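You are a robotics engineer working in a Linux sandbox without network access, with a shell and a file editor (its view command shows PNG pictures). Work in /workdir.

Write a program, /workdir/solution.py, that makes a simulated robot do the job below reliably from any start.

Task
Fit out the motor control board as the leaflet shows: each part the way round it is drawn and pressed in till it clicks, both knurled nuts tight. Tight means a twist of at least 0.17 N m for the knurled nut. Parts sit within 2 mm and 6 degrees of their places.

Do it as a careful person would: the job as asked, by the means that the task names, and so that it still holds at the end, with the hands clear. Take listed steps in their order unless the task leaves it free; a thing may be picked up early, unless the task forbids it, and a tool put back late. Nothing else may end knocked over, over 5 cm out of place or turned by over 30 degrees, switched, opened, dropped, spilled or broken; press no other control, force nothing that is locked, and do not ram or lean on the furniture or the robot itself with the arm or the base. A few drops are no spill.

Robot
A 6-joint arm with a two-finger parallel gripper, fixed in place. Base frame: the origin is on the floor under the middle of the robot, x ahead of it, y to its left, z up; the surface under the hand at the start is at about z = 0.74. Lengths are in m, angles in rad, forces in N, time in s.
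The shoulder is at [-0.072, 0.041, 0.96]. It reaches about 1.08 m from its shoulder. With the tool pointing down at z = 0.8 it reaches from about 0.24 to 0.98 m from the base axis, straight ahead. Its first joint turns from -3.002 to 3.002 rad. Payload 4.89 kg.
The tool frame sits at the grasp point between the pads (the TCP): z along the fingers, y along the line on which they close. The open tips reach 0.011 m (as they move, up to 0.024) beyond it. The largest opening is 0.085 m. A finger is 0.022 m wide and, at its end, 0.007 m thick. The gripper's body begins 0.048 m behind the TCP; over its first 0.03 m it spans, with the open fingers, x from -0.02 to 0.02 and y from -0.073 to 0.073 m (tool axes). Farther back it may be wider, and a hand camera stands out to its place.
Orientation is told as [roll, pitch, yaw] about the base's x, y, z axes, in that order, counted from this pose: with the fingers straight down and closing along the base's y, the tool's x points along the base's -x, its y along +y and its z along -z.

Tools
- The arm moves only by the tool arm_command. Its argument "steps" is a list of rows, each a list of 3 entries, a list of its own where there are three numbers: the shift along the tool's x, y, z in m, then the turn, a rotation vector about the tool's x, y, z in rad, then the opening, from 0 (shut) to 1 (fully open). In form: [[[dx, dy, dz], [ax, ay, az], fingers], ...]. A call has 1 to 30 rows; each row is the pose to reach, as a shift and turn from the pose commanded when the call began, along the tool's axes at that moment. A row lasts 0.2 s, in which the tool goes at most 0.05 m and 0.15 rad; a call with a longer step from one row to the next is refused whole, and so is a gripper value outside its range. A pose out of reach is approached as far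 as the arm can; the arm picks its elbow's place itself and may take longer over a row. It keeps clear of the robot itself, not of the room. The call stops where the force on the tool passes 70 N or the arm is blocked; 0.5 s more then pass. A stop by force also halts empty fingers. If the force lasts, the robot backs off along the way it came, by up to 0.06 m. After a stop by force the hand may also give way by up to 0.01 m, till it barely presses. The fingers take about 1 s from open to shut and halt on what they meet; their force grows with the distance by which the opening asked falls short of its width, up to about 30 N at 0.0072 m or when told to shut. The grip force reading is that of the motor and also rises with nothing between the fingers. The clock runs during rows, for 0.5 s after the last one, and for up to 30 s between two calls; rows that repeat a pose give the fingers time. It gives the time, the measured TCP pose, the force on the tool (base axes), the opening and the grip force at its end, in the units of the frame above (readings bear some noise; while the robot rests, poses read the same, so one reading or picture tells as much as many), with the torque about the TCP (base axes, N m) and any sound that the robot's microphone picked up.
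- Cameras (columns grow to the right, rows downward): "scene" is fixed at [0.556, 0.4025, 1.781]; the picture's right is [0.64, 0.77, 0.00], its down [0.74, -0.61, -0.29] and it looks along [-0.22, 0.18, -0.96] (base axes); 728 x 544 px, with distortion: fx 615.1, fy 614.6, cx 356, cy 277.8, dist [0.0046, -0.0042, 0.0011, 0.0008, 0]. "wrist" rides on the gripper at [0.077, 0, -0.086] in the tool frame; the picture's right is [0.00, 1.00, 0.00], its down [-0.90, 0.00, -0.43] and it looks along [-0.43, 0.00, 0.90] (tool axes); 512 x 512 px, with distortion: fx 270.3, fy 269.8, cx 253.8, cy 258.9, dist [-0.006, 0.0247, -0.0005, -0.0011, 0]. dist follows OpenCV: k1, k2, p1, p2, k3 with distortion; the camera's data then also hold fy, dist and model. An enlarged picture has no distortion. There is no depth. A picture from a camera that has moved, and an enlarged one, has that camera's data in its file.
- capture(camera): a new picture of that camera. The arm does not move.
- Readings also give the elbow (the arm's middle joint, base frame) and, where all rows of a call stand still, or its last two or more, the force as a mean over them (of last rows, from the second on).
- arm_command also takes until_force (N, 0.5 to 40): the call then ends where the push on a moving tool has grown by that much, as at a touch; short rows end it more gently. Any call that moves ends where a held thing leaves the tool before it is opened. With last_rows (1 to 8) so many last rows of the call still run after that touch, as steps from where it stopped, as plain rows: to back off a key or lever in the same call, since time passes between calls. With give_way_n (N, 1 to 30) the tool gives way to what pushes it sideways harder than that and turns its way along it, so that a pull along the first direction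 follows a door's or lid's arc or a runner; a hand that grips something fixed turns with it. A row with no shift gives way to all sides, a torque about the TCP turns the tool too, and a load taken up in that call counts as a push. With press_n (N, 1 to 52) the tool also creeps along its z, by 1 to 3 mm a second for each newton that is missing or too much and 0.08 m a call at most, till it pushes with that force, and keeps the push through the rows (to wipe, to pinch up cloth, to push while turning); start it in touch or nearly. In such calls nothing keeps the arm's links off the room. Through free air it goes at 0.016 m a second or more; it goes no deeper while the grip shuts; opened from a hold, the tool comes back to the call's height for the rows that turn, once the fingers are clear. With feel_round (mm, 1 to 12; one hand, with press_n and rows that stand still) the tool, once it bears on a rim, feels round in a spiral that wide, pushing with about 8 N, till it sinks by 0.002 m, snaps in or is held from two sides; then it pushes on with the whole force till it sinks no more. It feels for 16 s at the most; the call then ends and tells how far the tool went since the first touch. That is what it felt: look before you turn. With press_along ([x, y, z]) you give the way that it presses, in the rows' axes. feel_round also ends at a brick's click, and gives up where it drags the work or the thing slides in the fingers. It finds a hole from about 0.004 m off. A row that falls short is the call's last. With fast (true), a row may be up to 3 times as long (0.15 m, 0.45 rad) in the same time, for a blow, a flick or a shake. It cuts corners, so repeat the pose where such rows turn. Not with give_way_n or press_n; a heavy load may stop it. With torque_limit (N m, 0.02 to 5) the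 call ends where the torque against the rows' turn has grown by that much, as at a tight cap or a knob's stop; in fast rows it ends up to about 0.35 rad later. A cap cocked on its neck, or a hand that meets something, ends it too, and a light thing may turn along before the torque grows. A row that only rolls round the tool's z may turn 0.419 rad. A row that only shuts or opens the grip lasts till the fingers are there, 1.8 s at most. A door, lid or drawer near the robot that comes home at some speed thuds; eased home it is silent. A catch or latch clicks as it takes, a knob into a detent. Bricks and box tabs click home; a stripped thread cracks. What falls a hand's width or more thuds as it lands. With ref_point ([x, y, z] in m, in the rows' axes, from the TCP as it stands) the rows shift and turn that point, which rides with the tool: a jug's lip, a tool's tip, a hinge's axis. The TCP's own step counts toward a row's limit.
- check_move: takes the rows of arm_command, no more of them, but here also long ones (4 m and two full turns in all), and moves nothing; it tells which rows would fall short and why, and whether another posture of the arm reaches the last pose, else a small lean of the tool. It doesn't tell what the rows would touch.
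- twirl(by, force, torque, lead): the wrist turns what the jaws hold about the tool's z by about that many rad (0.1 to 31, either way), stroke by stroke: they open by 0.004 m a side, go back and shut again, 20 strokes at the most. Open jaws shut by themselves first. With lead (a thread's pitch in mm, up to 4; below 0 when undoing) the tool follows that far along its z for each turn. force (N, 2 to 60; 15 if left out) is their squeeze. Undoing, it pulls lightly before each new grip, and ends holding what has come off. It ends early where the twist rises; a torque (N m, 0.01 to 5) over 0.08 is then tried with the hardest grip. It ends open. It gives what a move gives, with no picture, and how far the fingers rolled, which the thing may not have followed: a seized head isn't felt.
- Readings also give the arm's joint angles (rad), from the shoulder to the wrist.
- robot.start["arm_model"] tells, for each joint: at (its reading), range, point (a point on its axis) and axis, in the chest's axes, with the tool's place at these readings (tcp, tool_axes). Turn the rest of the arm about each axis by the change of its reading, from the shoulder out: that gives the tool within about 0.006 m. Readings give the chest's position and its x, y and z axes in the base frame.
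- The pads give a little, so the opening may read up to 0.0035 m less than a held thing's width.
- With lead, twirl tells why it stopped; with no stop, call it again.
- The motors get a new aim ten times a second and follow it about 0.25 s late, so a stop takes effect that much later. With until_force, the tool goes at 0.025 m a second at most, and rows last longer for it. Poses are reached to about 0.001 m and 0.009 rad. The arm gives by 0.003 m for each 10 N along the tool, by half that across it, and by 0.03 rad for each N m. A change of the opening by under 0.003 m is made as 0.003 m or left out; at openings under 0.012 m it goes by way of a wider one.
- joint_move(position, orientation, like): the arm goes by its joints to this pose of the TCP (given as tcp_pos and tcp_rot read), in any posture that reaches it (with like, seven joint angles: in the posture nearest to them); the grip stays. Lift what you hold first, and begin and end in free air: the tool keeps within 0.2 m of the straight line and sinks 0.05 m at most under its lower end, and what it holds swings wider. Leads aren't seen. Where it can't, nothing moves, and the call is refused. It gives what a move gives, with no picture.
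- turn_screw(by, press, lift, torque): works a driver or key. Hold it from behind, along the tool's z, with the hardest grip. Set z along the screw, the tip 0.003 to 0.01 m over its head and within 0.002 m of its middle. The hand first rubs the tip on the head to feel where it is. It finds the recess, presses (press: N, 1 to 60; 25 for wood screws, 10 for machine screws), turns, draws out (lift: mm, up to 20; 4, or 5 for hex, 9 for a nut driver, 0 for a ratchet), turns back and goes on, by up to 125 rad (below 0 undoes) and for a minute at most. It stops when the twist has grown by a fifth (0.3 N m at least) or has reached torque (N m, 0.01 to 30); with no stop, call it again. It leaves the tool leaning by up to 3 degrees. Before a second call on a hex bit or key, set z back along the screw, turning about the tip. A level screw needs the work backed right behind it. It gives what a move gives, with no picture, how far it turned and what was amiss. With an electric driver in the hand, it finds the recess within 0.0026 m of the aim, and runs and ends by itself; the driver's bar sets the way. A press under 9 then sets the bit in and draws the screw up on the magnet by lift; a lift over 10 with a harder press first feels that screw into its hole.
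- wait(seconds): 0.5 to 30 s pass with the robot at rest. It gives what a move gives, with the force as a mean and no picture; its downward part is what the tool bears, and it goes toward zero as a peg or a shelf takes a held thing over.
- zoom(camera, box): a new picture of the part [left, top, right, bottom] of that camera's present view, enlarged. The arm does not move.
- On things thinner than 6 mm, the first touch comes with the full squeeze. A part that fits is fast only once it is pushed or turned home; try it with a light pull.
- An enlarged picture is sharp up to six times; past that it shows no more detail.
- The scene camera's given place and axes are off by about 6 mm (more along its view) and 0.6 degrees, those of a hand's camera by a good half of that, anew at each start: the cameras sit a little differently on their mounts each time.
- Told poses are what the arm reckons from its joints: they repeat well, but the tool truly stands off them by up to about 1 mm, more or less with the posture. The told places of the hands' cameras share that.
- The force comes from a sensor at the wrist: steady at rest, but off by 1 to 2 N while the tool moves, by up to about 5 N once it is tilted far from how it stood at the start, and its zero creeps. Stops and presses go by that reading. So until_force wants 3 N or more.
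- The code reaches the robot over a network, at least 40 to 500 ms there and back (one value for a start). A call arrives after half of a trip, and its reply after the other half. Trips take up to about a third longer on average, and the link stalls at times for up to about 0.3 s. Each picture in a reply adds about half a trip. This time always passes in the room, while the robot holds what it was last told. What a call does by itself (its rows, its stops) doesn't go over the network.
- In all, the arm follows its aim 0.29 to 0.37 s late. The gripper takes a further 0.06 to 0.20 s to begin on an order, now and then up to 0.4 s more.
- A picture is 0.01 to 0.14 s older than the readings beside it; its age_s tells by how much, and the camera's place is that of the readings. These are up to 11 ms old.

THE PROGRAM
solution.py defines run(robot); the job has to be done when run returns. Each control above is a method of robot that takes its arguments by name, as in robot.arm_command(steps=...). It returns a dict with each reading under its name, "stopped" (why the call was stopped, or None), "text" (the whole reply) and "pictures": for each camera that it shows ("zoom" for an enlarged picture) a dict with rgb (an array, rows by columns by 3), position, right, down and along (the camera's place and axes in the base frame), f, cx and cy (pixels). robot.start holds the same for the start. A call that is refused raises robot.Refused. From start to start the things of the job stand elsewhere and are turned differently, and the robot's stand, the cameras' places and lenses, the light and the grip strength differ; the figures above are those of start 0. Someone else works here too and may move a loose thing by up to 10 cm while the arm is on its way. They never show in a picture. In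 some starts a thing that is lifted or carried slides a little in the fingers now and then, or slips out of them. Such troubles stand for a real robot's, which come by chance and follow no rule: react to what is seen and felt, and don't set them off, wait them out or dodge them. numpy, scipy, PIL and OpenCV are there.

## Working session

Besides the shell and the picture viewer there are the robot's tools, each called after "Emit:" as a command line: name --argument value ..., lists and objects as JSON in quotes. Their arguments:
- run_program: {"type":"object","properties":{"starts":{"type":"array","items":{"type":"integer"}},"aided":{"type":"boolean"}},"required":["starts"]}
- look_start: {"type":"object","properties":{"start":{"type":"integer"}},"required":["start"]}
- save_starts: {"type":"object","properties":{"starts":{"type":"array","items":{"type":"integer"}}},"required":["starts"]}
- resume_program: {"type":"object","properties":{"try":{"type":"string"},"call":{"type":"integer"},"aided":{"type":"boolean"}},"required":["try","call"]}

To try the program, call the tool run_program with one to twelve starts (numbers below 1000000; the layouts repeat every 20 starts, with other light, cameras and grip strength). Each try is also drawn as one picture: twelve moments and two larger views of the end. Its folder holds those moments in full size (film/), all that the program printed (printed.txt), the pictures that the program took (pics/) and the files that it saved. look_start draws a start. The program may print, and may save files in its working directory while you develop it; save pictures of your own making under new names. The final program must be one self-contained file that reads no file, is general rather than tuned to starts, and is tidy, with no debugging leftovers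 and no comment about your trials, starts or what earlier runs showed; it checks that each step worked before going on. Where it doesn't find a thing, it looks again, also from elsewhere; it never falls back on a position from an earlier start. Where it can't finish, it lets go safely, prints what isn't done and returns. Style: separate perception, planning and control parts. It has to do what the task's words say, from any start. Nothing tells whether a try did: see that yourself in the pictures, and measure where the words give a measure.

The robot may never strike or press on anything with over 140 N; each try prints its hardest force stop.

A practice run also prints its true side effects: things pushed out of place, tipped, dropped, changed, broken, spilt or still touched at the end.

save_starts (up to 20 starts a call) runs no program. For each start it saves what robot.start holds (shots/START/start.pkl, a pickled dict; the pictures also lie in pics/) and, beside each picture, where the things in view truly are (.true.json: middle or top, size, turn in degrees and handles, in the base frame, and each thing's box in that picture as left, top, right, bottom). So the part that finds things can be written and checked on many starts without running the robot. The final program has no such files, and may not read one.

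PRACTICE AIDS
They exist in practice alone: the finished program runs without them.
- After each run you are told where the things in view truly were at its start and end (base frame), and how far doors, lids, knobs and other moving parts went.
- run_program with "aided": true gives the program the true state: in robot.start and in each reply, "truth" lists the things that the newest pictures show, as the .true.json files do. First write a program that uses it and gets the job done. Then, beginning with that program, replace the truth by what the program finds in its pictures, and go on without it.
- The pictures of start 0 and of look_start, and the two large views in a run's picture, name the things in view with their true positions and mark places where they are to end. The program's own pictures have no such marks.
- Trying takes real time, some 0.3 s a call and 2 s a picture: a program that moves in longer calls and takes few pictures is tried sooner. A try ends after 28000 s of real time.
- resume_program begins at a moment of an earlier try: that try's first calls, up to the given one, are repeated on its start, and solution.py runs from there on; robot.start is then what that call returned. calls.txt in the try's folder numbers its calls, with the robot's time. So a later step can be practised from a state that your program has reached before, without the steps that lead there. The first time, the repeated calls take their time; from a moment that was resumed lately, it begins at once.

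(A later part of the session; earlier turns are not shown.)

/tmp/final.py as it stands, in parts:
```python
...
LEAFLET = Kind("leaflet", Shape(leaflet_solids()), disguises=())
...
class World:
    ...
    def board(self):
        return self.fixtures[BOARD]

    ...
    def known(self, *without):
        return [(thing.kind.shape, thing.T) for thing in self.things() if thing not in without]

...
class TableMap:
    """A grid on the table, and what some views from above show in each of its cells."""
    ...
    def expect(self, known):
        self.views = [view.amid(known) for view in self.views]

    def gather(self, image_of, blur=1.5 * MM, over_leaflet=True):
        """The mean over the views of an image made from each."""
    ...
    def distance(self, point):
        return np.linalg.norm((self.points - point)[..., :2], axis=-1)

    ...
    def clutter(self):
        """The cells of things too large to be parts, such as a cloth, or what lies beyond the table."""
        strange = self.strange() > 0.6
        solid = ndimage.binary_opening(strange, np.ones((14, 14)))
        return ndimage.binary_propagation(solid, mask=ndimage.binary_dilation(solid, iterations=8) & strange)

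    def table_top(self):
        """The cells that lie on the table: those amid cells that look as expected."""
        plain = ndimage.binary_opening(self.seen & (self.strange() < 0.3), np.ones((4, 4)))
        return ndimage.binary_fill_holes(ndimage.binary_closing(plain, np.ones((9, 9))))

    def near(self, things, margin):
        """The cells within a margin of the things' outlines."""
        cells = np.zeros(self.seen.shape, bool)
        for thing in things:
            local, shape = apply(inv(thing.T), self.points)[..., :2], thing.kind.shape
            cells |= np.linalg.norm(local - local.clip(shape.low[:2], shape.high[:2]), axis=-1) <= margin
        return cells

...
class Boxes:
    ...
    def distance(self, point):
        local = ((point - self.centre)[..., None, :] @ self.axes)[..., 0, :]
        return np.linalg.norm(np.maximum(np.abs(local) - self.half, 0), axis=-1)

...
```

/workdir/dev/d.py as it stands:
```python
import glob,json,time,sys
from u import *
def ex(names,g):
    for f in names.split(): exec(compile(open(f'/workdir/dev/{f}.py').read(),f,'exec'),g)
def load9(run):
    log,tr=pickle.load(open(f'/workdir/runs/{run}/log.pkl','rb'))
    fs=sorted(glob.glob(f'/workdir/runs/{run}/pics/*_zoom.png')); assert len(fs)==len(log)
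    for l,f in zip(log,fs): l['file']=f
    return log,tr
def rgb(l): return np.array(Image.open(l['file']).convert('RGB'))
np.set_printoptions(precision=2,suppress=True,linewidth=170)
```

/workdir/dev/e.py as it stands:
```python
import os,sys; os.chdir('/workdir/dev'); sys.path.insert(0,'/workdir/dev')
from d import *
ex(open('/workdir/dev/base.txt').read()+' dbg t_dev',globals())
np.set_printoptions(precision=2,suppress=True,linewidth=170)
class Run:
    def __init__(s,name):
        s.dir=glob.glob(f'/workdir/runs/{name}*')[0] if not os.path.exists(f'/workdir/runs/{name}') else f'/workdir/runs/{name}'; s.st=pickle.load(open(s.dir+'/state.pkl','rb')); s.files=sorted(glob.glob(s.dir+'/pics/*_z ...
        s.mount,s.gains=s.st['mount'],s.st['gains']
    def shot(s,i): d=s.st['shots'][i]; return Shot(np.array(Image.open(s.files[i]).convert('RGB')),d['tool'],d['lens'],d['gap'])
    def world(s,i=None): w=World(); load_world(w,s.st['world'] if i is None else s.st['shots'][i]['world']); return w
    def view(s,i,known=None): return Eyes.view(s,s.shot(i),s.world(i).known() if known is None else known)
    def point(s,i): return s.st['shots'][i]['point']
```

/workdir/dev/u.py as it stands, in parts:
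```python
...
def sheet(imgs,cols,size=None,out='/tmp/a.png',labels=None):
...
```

View /workdir/runs/024_start84/film.png

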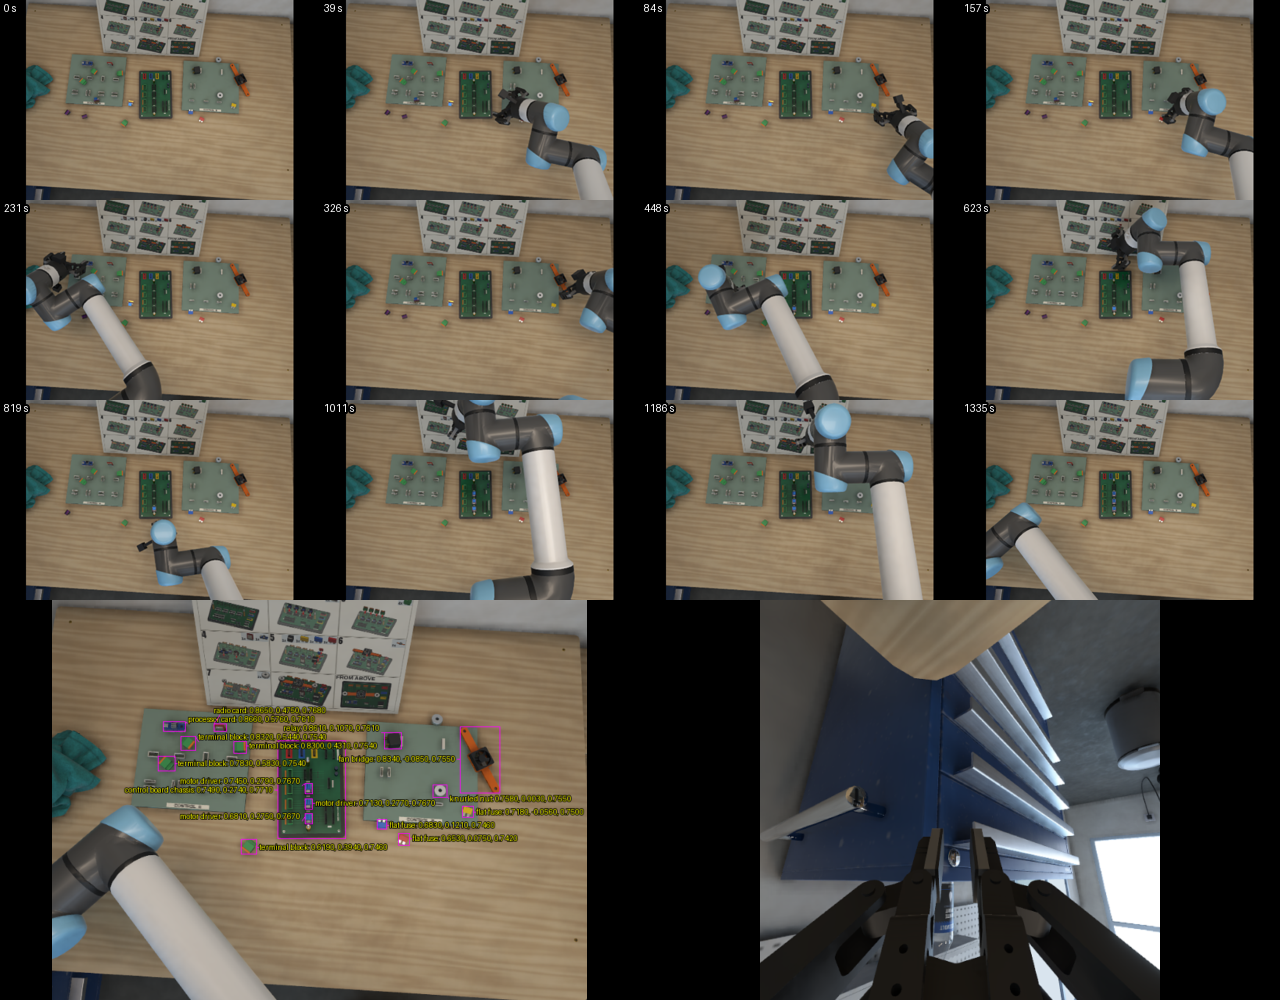

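```bash
cd /workdir/dev; grep -E "^\[p(7[5-9]|8[0-6]) " ../runs/024_start84/notes.txt | cut -c1-150 | grep -vE "watch"; grep -E "^23[3-6] " ../runs/024_start84/texts.txt | sed 's/joint angles.*chest axes/../' | cut -c1-420; grep -E "^\[p(16[5-9]|1[7-9][0-9]|2[0-9][0-9]) " ../runs/024_start84/notes.txt | cut -c1-100 | tail -22; grep -E "^(604|608|612) " ../runs/024_start84/texts.txt | sed 's/joint angles.*chest axes/../' | cut -c1-620; cat > /tmp/s.py <<'E'
exec(open('/workdir/dev/e.py').read())
r=Run('024_start84'); print(np.array(r.st['spots']))
w=r.world(85)
A=r.shot(85).tool; print(A[:3,3])
E
OMP_NUM_THREADS=1 python3 /tmp/s.py
```

```text
[p75 c193 t440] fixture fit(s4.50 c2.59 e0.82 sh0.46 [749.7 272.9 740. ] tilt 0) [ 0.2 -0.1  0.1]
[p75 c193 t440]   gauge fit(s5.38 c2.12 e0.93 sh0.79 [681.  273.9 762.8] tilt 0) [-0.5 -0.   0.1]
[p75 c193 t440] ==== 1 motor driver lean 2 2 left 1 False 20.30 30.30 13.36 peak MB 357
[p76 c195 t448] sight fit(s6.41 c2.51 e0.96 sh1.01 [702.3 516.5 756.2] tilt 99) [ 0.5 -0.   0.2] 0.48 -2.58
[p77 c197 t452] sight fit(s6.67 c2.58 e0.97 sh1.08 [702.  516.5 756.3] tilt 99) [-0.2 -0.1  0.1] 0.16 -2.93
[p77 c199 t457] gripped 20.50 20.30 [-0.2  0.   0.3]
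[p78 c201 t460]   steady fit(s6.32 c2.44 e0.91 sh1.10 [701.3 516.3 796.3] tilt 98)
[p79 c203 t463]   steady fit(s6.36 c2.36 e0.94 sh1.10 [554.1 242.2 790. ] tilt 98)
[p79 c207 t473] down False 0.31 [ 0.4 -0.1  0.3]
[p79 c210 t478] ==== 1 motor driver lean -48 50 left 0 False 12.00 22.00 9.46 peak MB 357
[p80 c212 t481] sight fit(s6.41 c2.30 e0.96 sh1.12 [555.1 242.  748.4] tilt 98) [-0.2  0.6  0.6] 0.61 -3.58
[p81 c214 t486] sight fit(s5.74 c1.91 e0.95 sh1.01 [555.1 241.8 748.6] tilt 99) [ 0.1 -0.1  0.2] 0.08 -3.40
[p81 c216 t490] gripped 11.90 12.00 [ 2.1 -3.4  0.1]
[p82 c218 t493]   steady fit(s5.09 c1.82 e0.92 sh0.76 [555.3 242.3 788. ] tilt 98)
[p83 c220 t497]   steady fit(s5.11 c2.02 e0.89 sh0.76 [559.  236.8 785.1] tilt 0)
[p83 c224 t506] down False 0.24 [ 0.1 -0.3  1.1]
[p83 c227 t511] ==== 1 motor driver lean -0 -0 left -1 True 12.00 22.00 0.45 peak MB 357
[p84 c229 t517] sight fit(s5.70 c2.29 e0.91 sh0.90 [556.4 237.3 745.8] tilt 0) [-1.4  0.2  0.1] 0.34 -3.70
[p85 c231 t521] sight fit(s5.78 c2.29 e0.93 sh0.90 [556.3 237.  745.9] tilt 0) [-0.  -0.3  0. ] 0.34 -3.07
[p85 c233 t526] gripped 11.90 12.00 [-0.2 -0.2  0.1]
[p86 c235 t528]   steady fit(s5.55 c2.22 e0.95 sh0.79 [556.3 237.2 786.5] tilt 0)
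[p86 c236 t531] TROUBLE the part slipped from the fingers
233 arm_command {} rows 3 | clock: 525.7 / tcp_pos: [0.556, 0.237, 0.7759] / tcp_rot: [0.002, 0.007, 0.53] / contact_force: [-0.3, -0.3, 0.1] / mean force: [-0.17, -0.22, 0.12] / wrist_torque: [0.02, -0.03, 0.01] / finger_gap: 0.0119 / grasp_force: 28.2 / ..: [[1.0, 0.0, 0.0], [0.0, 1.0, 0.0], [0.0, 0.0, 1.0]]
234 arm_command {} rows 10 | clock: 528.5 / tcp_pos: [0.5559, 0.2374, 0.8165] / tcp_rot: [0.002, 0.007, 0.53] / contact_force: [-0.1, 0.2, -0.4] / wrist_torque: [-0.06, -0.01, -0.01] / finger_gap: 0.0119 / grasp_force: 27.5 / ..: [[1.0, 0.0, 0.0], [0.0, 1.0, 0.0], [0.0, 0.0, 1.0]]
236 arm_command {} rows 10 | clock: 530.9 / tcp_pos: [0.7123, 0.2759, 0.8587] / tcp_rot: [0.0, 0.007, 0.068] / contact_force: [0.0, 0.0, 0.1] / wrist_torque: [-0.02, 0.0, 0.0] / finger_gap: 0.0 / grasp_force: 22.3 / ..: [[1.0, 0.0, 0.0], [0.0, 1.0, 0.0], [0.0, 0.0, 1.0]] / stopped in row 7: the held thing left the tool; the commanded pose is now the measured one
[p165 c484 t992] fixture fit(s4.13 c2.58 e0.81 sh0.34 [749.7 272.9 739.9] tilt 0) [0.2 0.  0.1]
[p165 c484 t992]   gauge fit(s5.59 c2.12 e0.92 sh0.90 [745.  278.6 762.8] tilt 0) [-0.3 -0.   0.2]
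[p178 c510 t1040] inspect [821.7 296.9 754.6] 3 None
[p180 c514 t1049] inspect [821.7 296.9 754.6] 3 None
[p197 c550 t1124] inspect [509.7 880.9 754.6] 3 None
[p199 c554 t1133] inspect [509.7 880.9 754.6] 3 None
[p221 c605 t1246] inspect [397.7 880.9 754.6] 1 None
[p221 c609 t1261] inspect [397.7 880.9 754.6] 1 None
[p224 c617 t1277] inspect [377.7 872.9 754.6] 3 None
[p225 c622 t1292] inspect [377.7 872.9 754.6] 2 None
[p227 c629 t1312] inspect [413.7 880.9 754.6] 2 None
[p229 c635 t1332] inspect [413.7 880.9 754.6] 3 None
604 arm_command {} rows 15 | clock: 1240.5 / tcp_pos: [0.4033, 0.8516, 0.8604] / tcp_rot: [-0.003, -0.576, 0.604] / contact_force: [-0.5, -2.1, -1.7] / wrist_torque: [0.19, -0.21, 0.05] / finger_gap: 0.0167 / grasp_force: 0.2 / ..: [[1.0, 0.0002, 0.0001], [-0.0002, 1.0, 0.0003], [-0.0001, -0.0003, 1.0]] / stops so far: 1, the hardest at 79 N / stopped in row 10: the force on the tool passed its limit at 79 N (the readings are from after the stop); the commanded pose is now the measured one
608 arm_command {} rows 11 | clock: 1255.2 / tcp_pos: [0.4133, 0.861, 0.8618] / tcp_rot: [0.011, -0.667, 0.621] / contact_force: [-0.5, -4.9, -1.6] / wrist_torque: [0.3, -0.27, 0.2] / finger_gap: 0.014 / grasp_force: 0.0 / ..: [[1.0, 0.0005, 0.0001], [-0.0005, 1.0, 0.0002], [-0.0001, -0.0002, 1.0]] / stops so far: 2, the hardest at 86 N / stopped in row 7: the force on the tool passed its limit at 86 N (the readings are from after the stop); the commanded pose is now the measured one
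612 arm_command {} rows 21 | clock: 1266.8 / tcp_pos: [0.3815, 0.8782, 0.88] / tcp_rot: [-0.002, -0.379, 1.398] / contact_force: [0.5, -4.3, 1.1] / wrist_torque: [0.29, 0.02, 0.11] / finger_gap: 0.0165 / grasp_force: 0.1 / ..: [[1.0, 0.0, 0.0], [0.0, 1.0, 0.0001], [0.0, -0.0001, 1.0]] / stops so far: 3, the hardest at 86 N / stopped in row 13: the force on the tool passed its limit at 82 N (the readings are from after the stop); the commanded pose is now the measured one
[[0.56 0.24 0.74]
 [0.55 0.29 0.74]
 [0.56 0.18 0.74]
 [0.55 0.35 0.74]
 [0.6  0.13 0.74]
 [0.55 0.41 0.74]
 [0.51 0.27 0.74]
 [0.51 0.21 0.74]
 [0.51 0.32 0.74]
 [0.6  0.07 0.74]]
[0.56 0.24 0.82]
```

```bash
cd /workdir/runs; python3 - <<'E'
import re,glob,numpy as np
for d in sorted(glob.glob('0[12][0-9]_start*')):
    if d<'019': continue
    try: L=open(d+'/notes.txt').read().split('\n'); X={int(l.split()[0]):l for l in open(d+'/texts.txt') if l[0].isdigit()}
    except Exception as e: continue
    cur=None; held=None
    for i,l in enumerate(L):
        if '====' in l: cur=re.search(r'==== (\d+) (.*) lean (\S+) (\S+) left (\S+) (\w+) (\S+)',l); held=None; n=0
        if 'steady' in l: held=np.array(re.search(r'\[([^\]p]*)\] tilt',l)[1].split(),float); n+=1
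        if 'slipped' in l:
            c=int(re.search(r' c(\d+)',l)[1]); t=X.get(c,'')
            tcp=np.array(eval(re.search(r'tcp_pos: (\[.*?\])',t)[1]))*1e3 if t else np.zeros(3)
            row=re.search(r'rows (\d+)',t); st=re.search(r'stopped in row (\d+)',t)
            f=None
            for m in L[i+1:]:
                if '====' in m: break
                if 'inspect' in m and cur[2] in m: f=np.array(re.search(r'\[([^\]p]*)\] tilt',m)[1].split(),float); break
            print(d[1:3],d[9:],l.split()[0],cur[2][:9],'lean',cur[3],cur[4],'w',cur[7],'watches',n,'row',st and st[1],'/',row and row[1],'tcp',tcp.round(),'from',held if held is None else held.round(),'found',f if f is None else f.round(),'dist',f if f is None else round(np.linalg.norm((f-tcp)[:2])), 'thud' if 'thud' in t else '')
E
```

```text
20 16 [p46 red fuse lean 52 -35 w 18.90 watches 1 row 4 / 25 tcp [555. 602. 808.] from [556. 610. 781.] found [524. 610. 742.] dist 32 
20 16 [p53 red fuse lean 52 -35 w 18.90 watches 1 row 10 / 22 tcp [513. 631. 818.] from [523. 610. 781.] found [520. 685. 752.] dist 54 
20 16 [p59 red fuse lean 23 -30 w 18.90 watches 0 row 10 / 10 tcp [529. 686. 819.] from None found [513. 687. 750.] dist 16 
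20 16 [p70 red fuse lean 42 -45 w 18.90 watches 1 row 12 / 22 tcp [450. 622. 822.] from [311. 581. 778.] found [445. 741. 750.] dist 119 
21 20 [p86 motor dri lean 0 0 w 12.00 watches 2 row 4 / 4 tcp [251. 694. 809.] from [248. 693. 818.] found [262. 693. 771.] dist 11 
21 20 [p145 terminal  lean 0 0 w 21.00 watches 1 row 6 / 12 tcp [253. 614. 854.] from [258. 527. 786.] found [320. 505. 746.] dist 128 thud
21 20 [p219 blue fuse lean -3 -3 w 18.90 watches 1 row 3 / 17 tcp [415. 581. 814.] from [442. 587. 790.] found [430. 480. 742.] dist 102 
21 20 [p240 red fuse lean -0 0 w 5.70 watches 1 row 14 / 25 tcp [429. 690. 841.] from [481. 628. 795.] found [444. 536. 742.] dist 155 
21 22 [p256 knurled n lean 0 0 w 24.00 watches 1 row 11 / 30 tcp [645. 425. 868.] from [642. 425. 825.] found None dist None 
21 25 [p69 motor dri lean -49 50 w 12.00 watches 2 row 12 / 12 tcp [586. 199. 780.] from [560. 187. 786.] found [559. 193. 746.] dist 28 
21 25 [p139 terminal  lean -0 0 w 13.00 watches 1 row 8 / 12 tcp [646. 308. 839.] from [561. 189. 787.] found [580. 286. 751.] dist 70 
21 29 [p154 radio car lean -0 0 w 5.20 watches 1 row 5 / 10 tcp [579. 435. 855.] from [559. 523. 796.] found [563. 495. 752.] dist 62 
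21 29 [p160 radio car lean -0 0 w 22.00 watches 0 row None / 8 tcp [551. 488. 830.] from None found None dist None 
21 29 [p189 blue fuse lean -32 55 w 18.90 watches 1 row 10 / 30 tcp [611. 210. 813.] from [578. 250. 781.] found [623. 239. 741.] dist 31 
21 29 [p246 knurled n lean 1 0 w 24.00 watches 1 row 4 / 30 tcp [578. 404. 861.] from [578. 402. 827.] found None dist None 
21 29 [p607 knurled n lean -1 0 w 24.00 watches 1 row 4 / 18 tcp [536. 264. 823.] from [528. 224. 779.] found [530. 235. 739.] dist 29 
21 29 [p732 knurled n lean 2 0 w 24.00 watches 0 row 10 / 10 tcp [671. 311. 859.] from None found None dist None 
21 31 [p200 red fuse lean 44 44 w 25.00 watches 0 row 14 / 30 tcp [ 657. -455.  891.] from None found [ 601. -412.  757.] dist 70 thud
21 38 [p80 motor dri lean -38 60 w 20.30 watches 1 row 15 / 15 tcp [458. 291. 803.] from [615. 515. 797.] found [486. 247. 748.] dist 53 
21 38 [p194 yellow fu lean -1 -2 w 18.90 watches 1 row 26 / 30 tcp [585. 189. 812.] from [820.  -8. 782.] found [615. 175. 750.] dist 33 
21 38 [p207 blue fuse lean -32 55 w 18.90 watches 1 row 8 / 18 tcp [552. 101. 825.] from [518. 324. 782.] found [601. 125. 750.] dist 56 
21 38 [p229 red fuse lean -0 -0 w 23.00 watches 0 row 8 / 30 tcp [576.  93. 818.] from None found [581.  48. 763.] dist 45 
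21 38 [p260 red fuse lean -29 55 w 18.90 watches 0 row None / 8 tcp [582.  67. 842.] from None found None dist None 
22 44 [p69 motor dri lean -48 50 w 12.00 watches 2 row 9 / 12 tcp [571. 216. 783.] from [555. 240. 786.] found [573. 225. 748.] dist 10 
22 44 [p161 terminal  lean 5 5 w 21.00 watches 1 row 7 / 30 tcp [740. 518. 820.] from [779. 579. 794.] found [757. 522. 758.] dist 17 
22 44 [p210 red fuse lean 52 -35 w 18.90 watches 1 row 11 / 25 tcp [734. 186. 859.] from [648.  78. 782.] found [693.  47. 750.] dist 145 
22 46 [p199 blue fuse lean -0 -0 w 20.00 watches 0 row 4 / 7 tcp [492. 382. 805.] from None found [477. 364. 742.] dist 24 
22 49 [p98 motor dri lean -0 0 w 12.00 watches 1 row 12 / 12 tcp [642. 339. 848.] from [526. 220. 786.] found [608. 325. 762.] dist 37 
22 49 [p175 processor lean 0 0 w 12.00 watches 1 row 8 / 12 tcp [571. 352. 859.] from [488. 594. 796.] found [510. 408. 757.] dist 82 
22 49 [p212 blue fuse lean 0 0 w 5.70 watches 1 row 10 / 25 tcp [713. 223. 836.] from [713. 176. 796.] found [709. 209. 750.] dist 14 
22 49 [p219 blue fuse lean -31 55 w 18.90 watches 1 row 6 / 18 tcp [704. 206. 818.] from [708. 208. 789.] found [670. 179. 749.] dist 44 
22 50 [p207 blue fuse lean 0 0 w 5.70 watches 1 row 5 / 6 tcp [396. 706. 849.] from [513. 630. 796.] found [446. 660. 741.] dist 68 
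23 49 [p180 blue fuse lean 0 0 w 5.70 watches 0 row 6 / 10 tcp [712. 178. 798.] from None found [713. 176. 756.] dist 2 
23 49 [p192 red fuse lean 44 44 w 23.00 watches 0 row 10 / 21 tcp [745. 275. 909.] from None found [760. 337. 741.] dist 64 
23 49 [p198 red fuse lean -0 -0 w 25.00 watches 0 row None / 8 tcp [753. 336. 819.] from None found None dist None 
23 63 [p128 terminal  lean 50 -40 w 21.00 watches 1 row 7 / 23 tcp [576. 308. 808.] from [568. 312. 786.] found [616. 283. 747.] dist 47 
23 63 [p190 processor lean 0 0 w 12.00 watches 1 row 14 / 30 tcp [635. 259. 830.] from [577. 236. 786.] found [625. 251. 746.] dist 13 
23 63 [p248 fan bridg lean 0 0 w 40.00 watches 0 row 10 / 10 tcp [ 652. -109.  816.] from None found [ 653. -109.  748.] dist 1 
24 76 [p81 motor dri lean -0 -0 w 12.00 watches 1 row 5 / 10 tcp [298. 670. 833.] from [317. 578. 786.] found [339. 647. 748.] dist 47 
24 84 [p86 motor dri lean -0 -0 w 12.00 watches 1 row 7 / 10 tcp [712. 276. 859.] from [556. 237. 786.] found None dist None 
24 95 [p188 yellow fu lean 44 -25 w 18.90 watches 1 row 8 / 18 tcp [754. 205. 826.] from [765.  53. 784.] found [804. 258. 746.] dist 74 
```

```bash
cd /workdir/dev; cat > /tmp/s.py <<'E'
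exec(open('/workdir/dev/e.py').read())
r=Run('024_start84')
ids=[i for i in range(199,221) if r.st['shots'][i]['radius']>0.2]; print(ids)
w=r.world(ids[-1]+1)
m=TableMap([r.view(i,[]) for i in ids],w.board.T[:3,3],0.72,w.table); m.expect(w.known())
rgb=np.dstack([m.gather(lambda v:v.rgb[...,k]) for k in range(3)]).clip(0,255).astype(np.uint8)
work=[t for k,t in w.fixtures.items() if k is not LEAFLET]
a=rgb.copy(); cl=m.clutter(); top=m.table_top()
a[cl]=(a[cl]*.5+[127,0,0]).astype(np.uint8); a[top&~cl]=(a[top&~cl]*.6+[0,100,0]).astype(np.uint8)
for mg in (.16,.3,.4):
    n=m.near(work,mg); a[n&~ndimage.binary_erosion(n)]=255
for p in ([.3977,.8809],[.3777,.8729],[.5097,.8809],[.8217,.2969]):
    d=m.distance(np.r_[p,0])<.008; a[d]=[255,255,0]
sheet([cv2.resize(x[::-1],None,fx=2,fy=2) for x in (rgb,a)],2)
E
OMP_NUM_THREADS=1 python3 /tmp/s.py
```

```text
[199, 200, 201, 202, 203, 204, 205, 206, 207, 208, 209, 210, 211, 212, 213, 214, 215, 216, 217, 218, 219]
```

View /tmp/a.png

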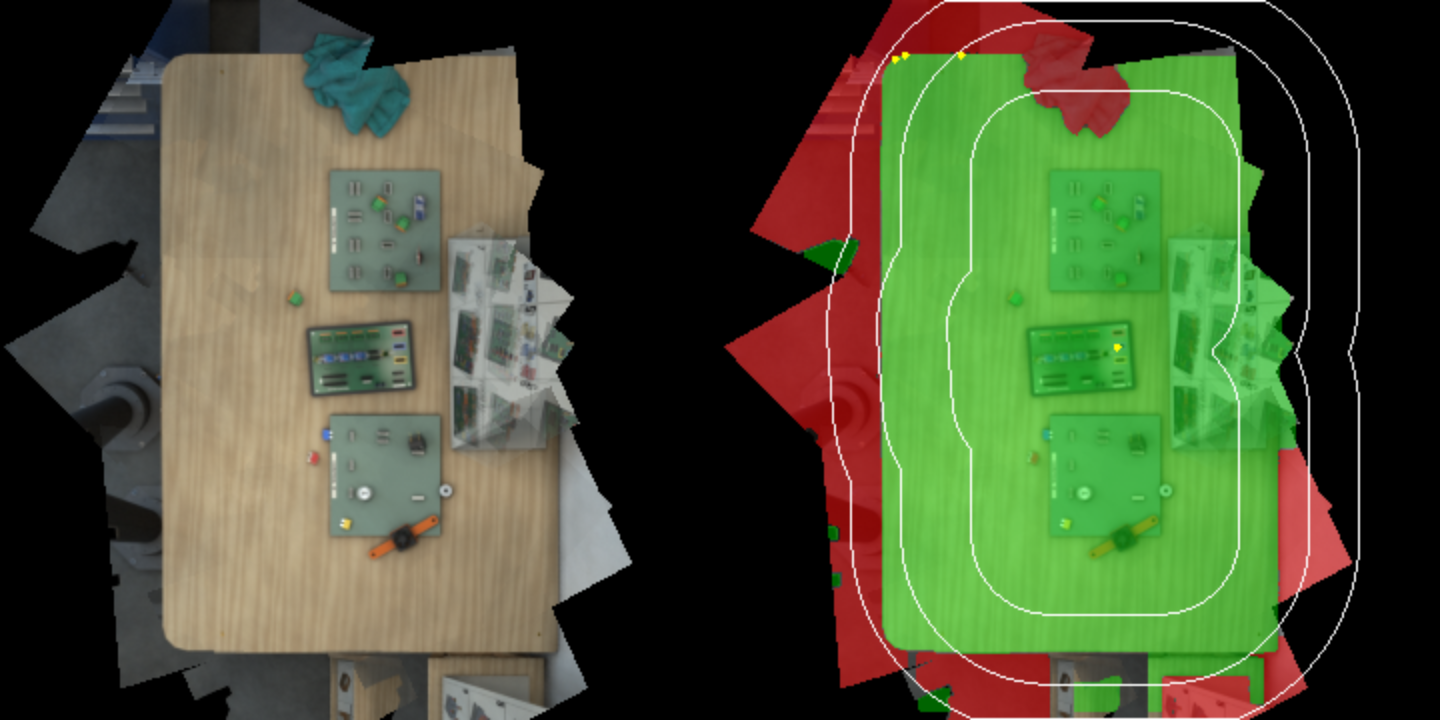

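```bash
cd /workdir/dev && cat p4_map.py && cat p8_survey.py
```

```text
@dataclass(eq=False)
class Thing:
    kind: Kind
    T: np.ndarray
    doubt: float = 0.0

    @property
    def middle(self):
        return apply(self.T, self.kind.shape.middle)

    def boxes(self):
        boxes = leaflet_boxes() if self.kind is LEAFLET else Boxes.of(self.kind.shape.boxes)
        return Boxes(boxes.centre, boxes.axes, boxes.half + self.doubt).at(self.T)


class World:
    """What has been seen so far.

    seated maps the number of a place on the board to the part's pose there; spots are free points on the table.
    """

    def __init__(self):
        self.table = TABLE_HEIGHT
        self.fixtures, self.loose, self.seated = {}, [], {}
        self.clutter, self.spots = Boxes.of([]), []

    @property
    def board(self):
        return self.fixtures[BOARD]

    def things(self):
        mounted = [Thing(PLACES[n][0], self.board.T @ T) for n, T in self.seated.items()]
        return list(self.fixtures.values()) + mounted + self.loose

    def holders(self, kind):
        return [Thing(holder, self.fixtures[mat].T @ T)
                for holder, mat, T in HOLDERS.get(kind, ()) if mat in self.fixtures]

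    def known(self, *without):
        return [(thing.kind.shape, thing.T) for thing in self.things() if thing not in without]

    def add(self, kind, T):
        """Adds a loose part; one that all but touches the table or a mat is taken to lie on it."""
        low = apply(T, kind.shape.corners)[:, 2].min() - self.table
        rise = min((-low, MAT_TOP * MM - low), key=abs)
        T = shifted(T, EZ * rise * (abs(rise) < 1.5 * MM))
        self.loose.append(Thing(kind, levelled(T) if kind is NUT else T))
        return self.loose[-1]

    def missing(self):
        """The kinds of which a part has yet to be found."""
        seen = [thing.kind for thing in self.things()]
        return [kind for kind in PART_KINDS if seen.count(kind) < sum(k is kind for k, _ in PLACES)]


class TableMap:
    """A grid on the table, and what some views from above show in each of its cells."""
    PITCH = 4 * MM

    def __init__(self, views, centre, reach, table):
        self.views, self.table = views, table
        steps = np.arange(-reach, reach, self.PITCH)
        xs, ys = np.meshgrid(centre[0] + steps, centre[1] + steps)
        self.points = np.stack([xs, ys, np.full(xs.shape, table + 0.01)], -1)
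        self.pixels = [view.project(self.points).astype(np.float32) for view in views]
        self.weights = [(view.shows(self.points, 2) * unit(view.eye - self.points)[..., 2] ** 12).astype(np.float32)
                        for view in views]
        self.seen = np.sum(self.weights, 0) > 0
        self.expect([])

    def expect(self, known):
        self.views = [view.amid(known) for view in self.views]

    def gather(self, image_of, blur=1.5 * MM, over_leaflet=True):
        """The mean over the views of an image made from each."""
        total, weights = 0, 1e-9
        for view, uv, weight in zip(self.views, self.pixels, self.weights):
            sigma = blur * view.f / (view.eye[2] - self.table)
            material = view.backdrop[1]
            clear = material >= 0
            if not over_leaflet:
                clear &= cv2.dilate((material == CARD).astype(np.uint8), np.ones((9, 9), np.uint8)) == 0
            layers = cv2.GaussianBlur(np.dstack([image_of(view) * clear, clear]).astype(np.float32), (0, 0), sigma)
            cells = cv2.remap(layers, uv[..., 0], uv[..., 1], cv2.INTER_LINEAR)
            total, weights = total + weight * cells[..., 0], weights + weight * (cells[..., 1] + 0.01)
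        return (total / weights).astype(np.float32)

    def peaks(self, image, apart, count):
        """The cells of the highest values, none nearer to another than the given distance."""
        image, cells = image.copy(), []
        for _ in range(count):
            cells.append(np.unravel_index(image.argmax(), image.shape))
            image[self.distance(self.points[cells[-1]]) < apart] = -np.inf
        return cells

    def distance(self, point):
        return np.linalg.norm((self.points - point)[..., :2], axis=-1)

    def scan(self, kind, count, allowed=True):
        """The likeliest poses of a large thing that stands upright on the table."""
        if kind is LEAFLET:
            shape, strange = LEAFLET_FOOT, (2 * self.strange() - 1) * self.seen
            evidence = {CARD: strange, WOOD: -strange}
        else:
            shape, evidence = kind.shape, {m: self.gather(lambda view: view.evidence(m)) for m in kind.telltale}
        n = 2 * int(np.linalg.norm(shape.corners[:, :2], axis=1).max() / self.PITCH) + 3
        above = View(np.zeros((n, n, 3)), pose(np.diag([1, -1, -1]), 20 * EZ), 20 / self.PITCH, n // 2, n // 2)
        ids = render(shape, np.eye(4), above)[::-1]
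        layers = [(image, ((ids >= 0) & (shape.material[ids] == m)).astype(np.float32))
                  for m, image in evidence.items()]
        best, heading = np.full(self.seen.shape, -np.inf), np.zeros(self.seen.shape)
        for degrees in range(0, 360, 6):
            turn = cv2.getRotationMatrix2D((n // 2, n // 2), -degrees, 1)
            score = sum(cv2.filter2D(image, -1, cv2.warpAffine(layer, turn, (n, n)), borderType=cv2.BORDER_CONSTANT)
                        for image, layer in layers)
            heading[score > best] = degrees * DEG
            best = np.maximum(best, score)
        cells = self.peaks(np.where(allowed, best, -np.inf), 0.08, count)
        return [flat_pose([*self.points[cell][:2], self.table], heading[cell]) for cell in cells if best[cell] > 0]

    def find_fixture(self, kind, allowed=True):
        """The fit of the board, a mat or the leaflet, or None."""
        fits = []
        for rough in self.scan(kind, 2, allowed):
            outline = apply(rough, kind.shape.corners * [1, 1, 0])
            views = sorted(self.views, key=lambda view: -view.shows(outline).mean())[:4]
            views = [view for view in views if view.shows(outline).any()]
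            starts = [rough] + lookalikes(kind, rough)
            if kind is LEAFLET:
                starts += [rough @ flat_pose(-ahead * EY, a * DEG) for ahead in (12 * MM, 28 * MM) for a in (-4, 0, 4)]
            for T in starts if views else ():
                prior = T, stiffness([0.03, 0.03, 0.002], [0.002, 0.002, 0.1])
                fit = refine(kind.shape, T, views, np.array([5, 3.5, 2.5, 1.7, 1.2]) * MM, prior, 1 * MM)
                fits.append(appraise(kind.shape, fit, views, 1.2 * MM))
        fits = [fit for fit in fits if fit.colour > 0.5 and fit.edges > 0.3]
        return max(fits, key=lambda fit: fit.colour + 8 * fit.edges, default=None)

    def strange(self):
        """For each cell, from 0 to 1, how little it looks like what is expected there."""
        return self.gather(lambda view: ANY_COLOUR[view.cells] > view.background, over_leaflet=False)

    def clutter(self):
        """The cells of things too large to be parts, such as a cloth, or what lies beyond the table."""
        strange = self.strange() > 0.6
        solid = ndimage.binary_opening(strange, np.ones((14, 14)))
        return ndimage.binary_propagation(solid, mask=ndimage.binary_dilation(solid, iterations=8) & strange)

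    def table_top(self):
        """The cells that lie on the table: those amid cells that look as expected."""
        plain = ndimage.binary_opening(self.seen & (self.strange() < 0.3), np.ones((4, 4)))
        return ndimage.binary_fill_holes(ndimage.binary_closing(plain, np.ones((9, 9))))

    def near(self, things, margin):
        """The cells within a margin of the things' outlines."""
        cells = np.zeros(self.seen.shape, bool)
        for thing in things:
            local, shape = apply(inv(thing.T), self.points)[..., :2], thing.kind.shape
            cells |= np.linalg.norm(local - local.clip(shape.low[:2], shape.high[:2]), axis=-1) <= margin
        return cells

    def boxes(self, cells, height):
        """Boxes of this height over the given cells."""
        k, bounds = 5, []
        coarse = ndimage.maximum_filter(cells, k)[k // 2::k, k // 2::k]
        points, half = self.points[k // 2::k, k // 2::k, :2], k * self.PITCH / 2
        for row, line_points in zip(coarse, points):
            for run, in ndimage.find_objects(ndimage.label(row)[0]):
                bounds.append([[*(line_points[run][0] - half), self.table],
                               [*(line_points[run][-1] + half), self.table + height]])
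        return Boxes.of(bounds)

    def hint(self, kind, allowed):
        """The point at which a loose part of this kind most seems to lie, or None."""
        if kind is BRIDGE:
            return next((apply(T, kind.shape.middle) for T in self.scan(kind, 1, allowed)), None)
        heat = self.gather(lambda view: np.max([view.evidence(m) for m in kind.telltale], 0).clip(1) - 1,
                           0.3 * kind.shape.radius, over_leaflet=False) * allowed
        cell, = self.peaks(heat, 0, 1)
        return self.points[cell] + 5 * MM * EZ if heat[cell] > 0.08 else None


class Survey:
    """Finds the fixtures and the loose parts, and keeps the world up to date."""
    ABOVE_ALL = 0.29

    def __init__(self, arm, eyes, world):
        self.arm, self.eyes, self.world = arm, eyes, world
        self.shots, self.map = [], None

    def find_fixtures(self):
        world = self.world
        self._glimpse()
        for margin in (0.15, 0.17, 0.25):
            self._fly_over(margin)
            self.eyes.gains = balance([shot.rgb for shot in self.shots])
            self._place_fixtures(BOARD, *MATS, LEAFLET)
            if len(world.fixtures) == 4 and not self._unseen(0.1).any():
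                break
        if BOARD not in world.fixtures or LEAFLET not in world.fixtures:
            raise Trouble("the board and its leaflet were not found")
        self._calibrate()
        self._place_fixtures(*MATS, LEAFLET)

    def find_fixtures_again(self):
        self.world.board.doubt, self.shots = 0.0, []
        self._fly_over(0.17)
        self._place_fixtures(BOARD, *MATS, LEAFLET)

    def _glimpse(self):
        """Finds board and mats roughly with the scene camera, swinging the arm aside if it hides them."""
        start = self.arm.tool
        for swing in (-35, 35, -70, 70, None):
            view = self.eyes.scene()
            self.map = TableMap([view], view.on_plane(view.centre, self.world.table), 0.75, self.world.table)
            self._fit_fixtures(BOARD, *MATS)
            if BOARD in self.world.fixtures:
                return
            if swing is None:
                raise Trouble("the board was not found")
            with suppress(Trouble):
                aside = pose(p=SHOULDER_POINT) @ pose(rot(EZ * swing * DEG)) @ pose(p=-SHOULDER_POINT) @ start
                self.arm.travel(Space(self.world, headroom=self.ABOVE_ALL), aside)

    def _fit_fixtures(self, *kinds):
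        world = self.world
        for kind in kinds:
            self.map.expect(world.known(*[world.fixtures.get(other) for other in kinds[kinds.index(kind):]]))
            allowed = self.map.distance(world.board.T[:3, 3]) < 0.28 if kind is LEAFLET else True
            fit = self.map.find_fixture(kind, allowed)
            if fit:
                world.fixtures[kind] = Thing(kind, fit.T, (kind is LEAFLET) * (8 if fit.edges > 0.8 else 25) * MM)
        self.map.expect(world.known())

    def _place_fixtures(self, *kinds):
        world = self.world
        self.map = TableMap([self.eyes.view(shot) for shot in self.shots], world.board.T[:3, 3], 0.72, world.table)
        self._fit_fixtures(*kinds)
        world.clutter = self.map.boxes(self.map.clutter() & ~self.map.near(self._work_things(), 0.02), 0.07)

    def _work_things(self):
        return [thing for kind, thing in self.world.fixtures.items() if kind is not LEAFLET]

    def _unseen(self, margin):
        """The cells round the work that no shot has shown from above."""
        cells = self.map.near(self._work_things(), margin) & (self.map.distance(SHOULDER_POINT) < 1.08)
        for shot in self.shots:
            view = View(shot.rgb, shot.tool @ self.eyes.mount, *shot.lens)
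            cells &= ~view.shows(self.map.points, 12) | (self.map.distance(view.eye) > 0.33)
        return cells

    def _fly_over(self, margin):
        """Takes shots from high up till the table round the work is covered."""
        centres = self.map.near(self._work_things(), margin - 0.09)
        headroom = 0.1 if LEAFLET in self.world.fixtures else self.ABOVE_ALL
        for _ in range(24):
            gain = ndimage.uniform_filter(self._unseen(margin) * 1.0, int(0.32 / self.map.PITCH), mode="constant")
            gain *= centres * (1 - 0.6 * self.map.distance(self.arm.tool[:3, 3]).clip(0, 1))
            if gain.max() < 0.008:
                return
            point = self.map.points[self.map.peaks(gain, 0, 1)[0]]
            centres &= self.map.distance(point) > 0.06
            self.shots += self.eyes.look(point, 0.21, 0.42, lean=5, headroom=headroom)

    def _calibrate(self):
        eyes, arm, world = self.eyes, self.arm, self.world
        boards = eyes.look(apply(world.board.T, 0.02 * EZ), 0.115, 0.25, 4, lean=25)
        if len(boards) < 2:
            raise Trouble("the board cannot be looked at closely")
        arm.set_gap(0.05)
        arm.rest()
        pads = [eyes.shoot(apply(arm.tool, [0, s * (arm.gap / 2 + 3 * MM), finger_tip(arm.gap) - 18 * MM]), 28 * MM)
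                for s in (-1, 1)]
        eyes.mount, world.board.T = calibrate(MOUNT, world.board.T, [eyes.view(shot) for shot in boards],
                                              [eyes.view(shot) for shot in pads], arm.gap)
        world.table = world.board.T[2, 3]
        arm.set_gap(FULL_GAP)

    def find_parts(self, kinds, margins=(0.16, 0.16, 0.3)):
        """Looks for the missing parts of these kinds, each time afresh and farther out."""
        for margin in margins:
            if not set(kinds) & set(self.world.missing()):
                return
            if not self.shots:
                self._fly_over(margin)
                self._place_fixtures()
            self.shots = []
            self._follow_hints(self.map, kinds, self.map.near(self._work_things(), margin) & ~self.map.clutter())

    def look_again(self, thing):
        """Finds anew a part that may not lie as it was thought to."""
        self.world.loose.remove(thing)
        if not self.inspect(thing.middle, [thing.kind], [thing.T]):
            self.find_near(thing.middle, thing.kind)

    def find_near(self, point, kind):
        """Looks for a part that was last at this point, from near by at first."""
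        world = self.world
        for reach, distance, lean in ((0.06, 0.24, 5), (0.14, 0.32, 5), (0.14, 0.32, 22)):
            if kind not in world.missing():
                return
            reach += kind.shape.radius
            shots = self.eyes.look(np.r_[point[:2], world.table + 0.01], reach, distance, 1 if reach < 0.1 else 2, lean)
            if shots:
                table = TableMap([self.eyes.view(shot) for shot in shots], point, reach + 0.1, world.table)
                self._follow_hints(table, [kind], table.distance(point) < reach)
        self.find_parts([kind], (0.16, 0.3))

    def _follow_hints(self, table, kinds, allowed):
        """Inspects the places where a map shows the colours of missing parts."""
        world = self.world
        table.expect(world.known())
        behind = apply(inv(world.fixtures[LEAFLET].T), table.points)[..., 1]
        allowed = allowed & table.table_top() & (behind < (WALL - 15) * MM)
        for kind in sorted(kinds, key=lambda kind: -kind.shape.area):
            misses = 0
            while kind in world.missing() and misses < 3:
                point = table.hint(kind, allowed)
                if point is None:
                    break
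                alike = [other for other in world.missing() if (other is BRIDGE) == (kind is BRIDGE)]
                thing = self.inspect(point, alike)
                if thing is None:
                    misses += 1
                    allowed &= table.distance(point) > 0.8 * kind.shape.radius
                elif np.linalg.norm(thing.middle - point) < 10 * MM:
                    allowed &= table.distance(point) > 10 * MM
                table.expect(world.known())

    def inspect(self, point, kinds, hunches=()):
        """Looks closely at a point; the part that lies there is added to the world and returned."""
        world, shots = self.world, []
        radius = max(kind.shape.radius for kind in kinds) + 16 * MM
        for count in (3, 2):
            shots = self.eyes.look(point, radius, 0.19 if radius < 0.05 else 0.24, count, taken=shots) + shots[:1]
            views = [self.eyes.view(shot, world.known()) for shot in shots]
            if sum(strange_area(view, point) for view in views) <= 60 * MM ** 2 * len(views):
                note("nothing at", point)
                return None
            found = identify(kinds, views, point, world.table, hunches)
            note("inspect", point, len(shots), found and (found[0].name, found[1]))
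            if found:
                return world.add(found[0], found[1].T)
        return None

    def free_spots(self):
        """Points on bare table in easy reach where a part can be turned over, the handiest first."""
        table, world = self.map, self.world
        table.expect(world.known())
        bare = table.table_top() & ~table.clutter() & (table.strange() < 0.5) & ~table.near(world.fixtures.values(), 0)
        room = ndimage.distance_transform_edt(bare) * table.PITCH
        merit = 3 * np.minimum(room, 0.09) - 0.3 * table.distance(world.board.T[:3, 3])
        merit -= np.maximum(np.abs(table.distance(SHOULDER_POINT) - 0.56) - 0.08, 0)
        cells = table.peaks(np.where(room > 0.035, merit, -np.inf), 0.055, 10)
        return [np.r_[table.points[cell][:2], world.table] for cell in cells if room[cell] > 0.035]
```

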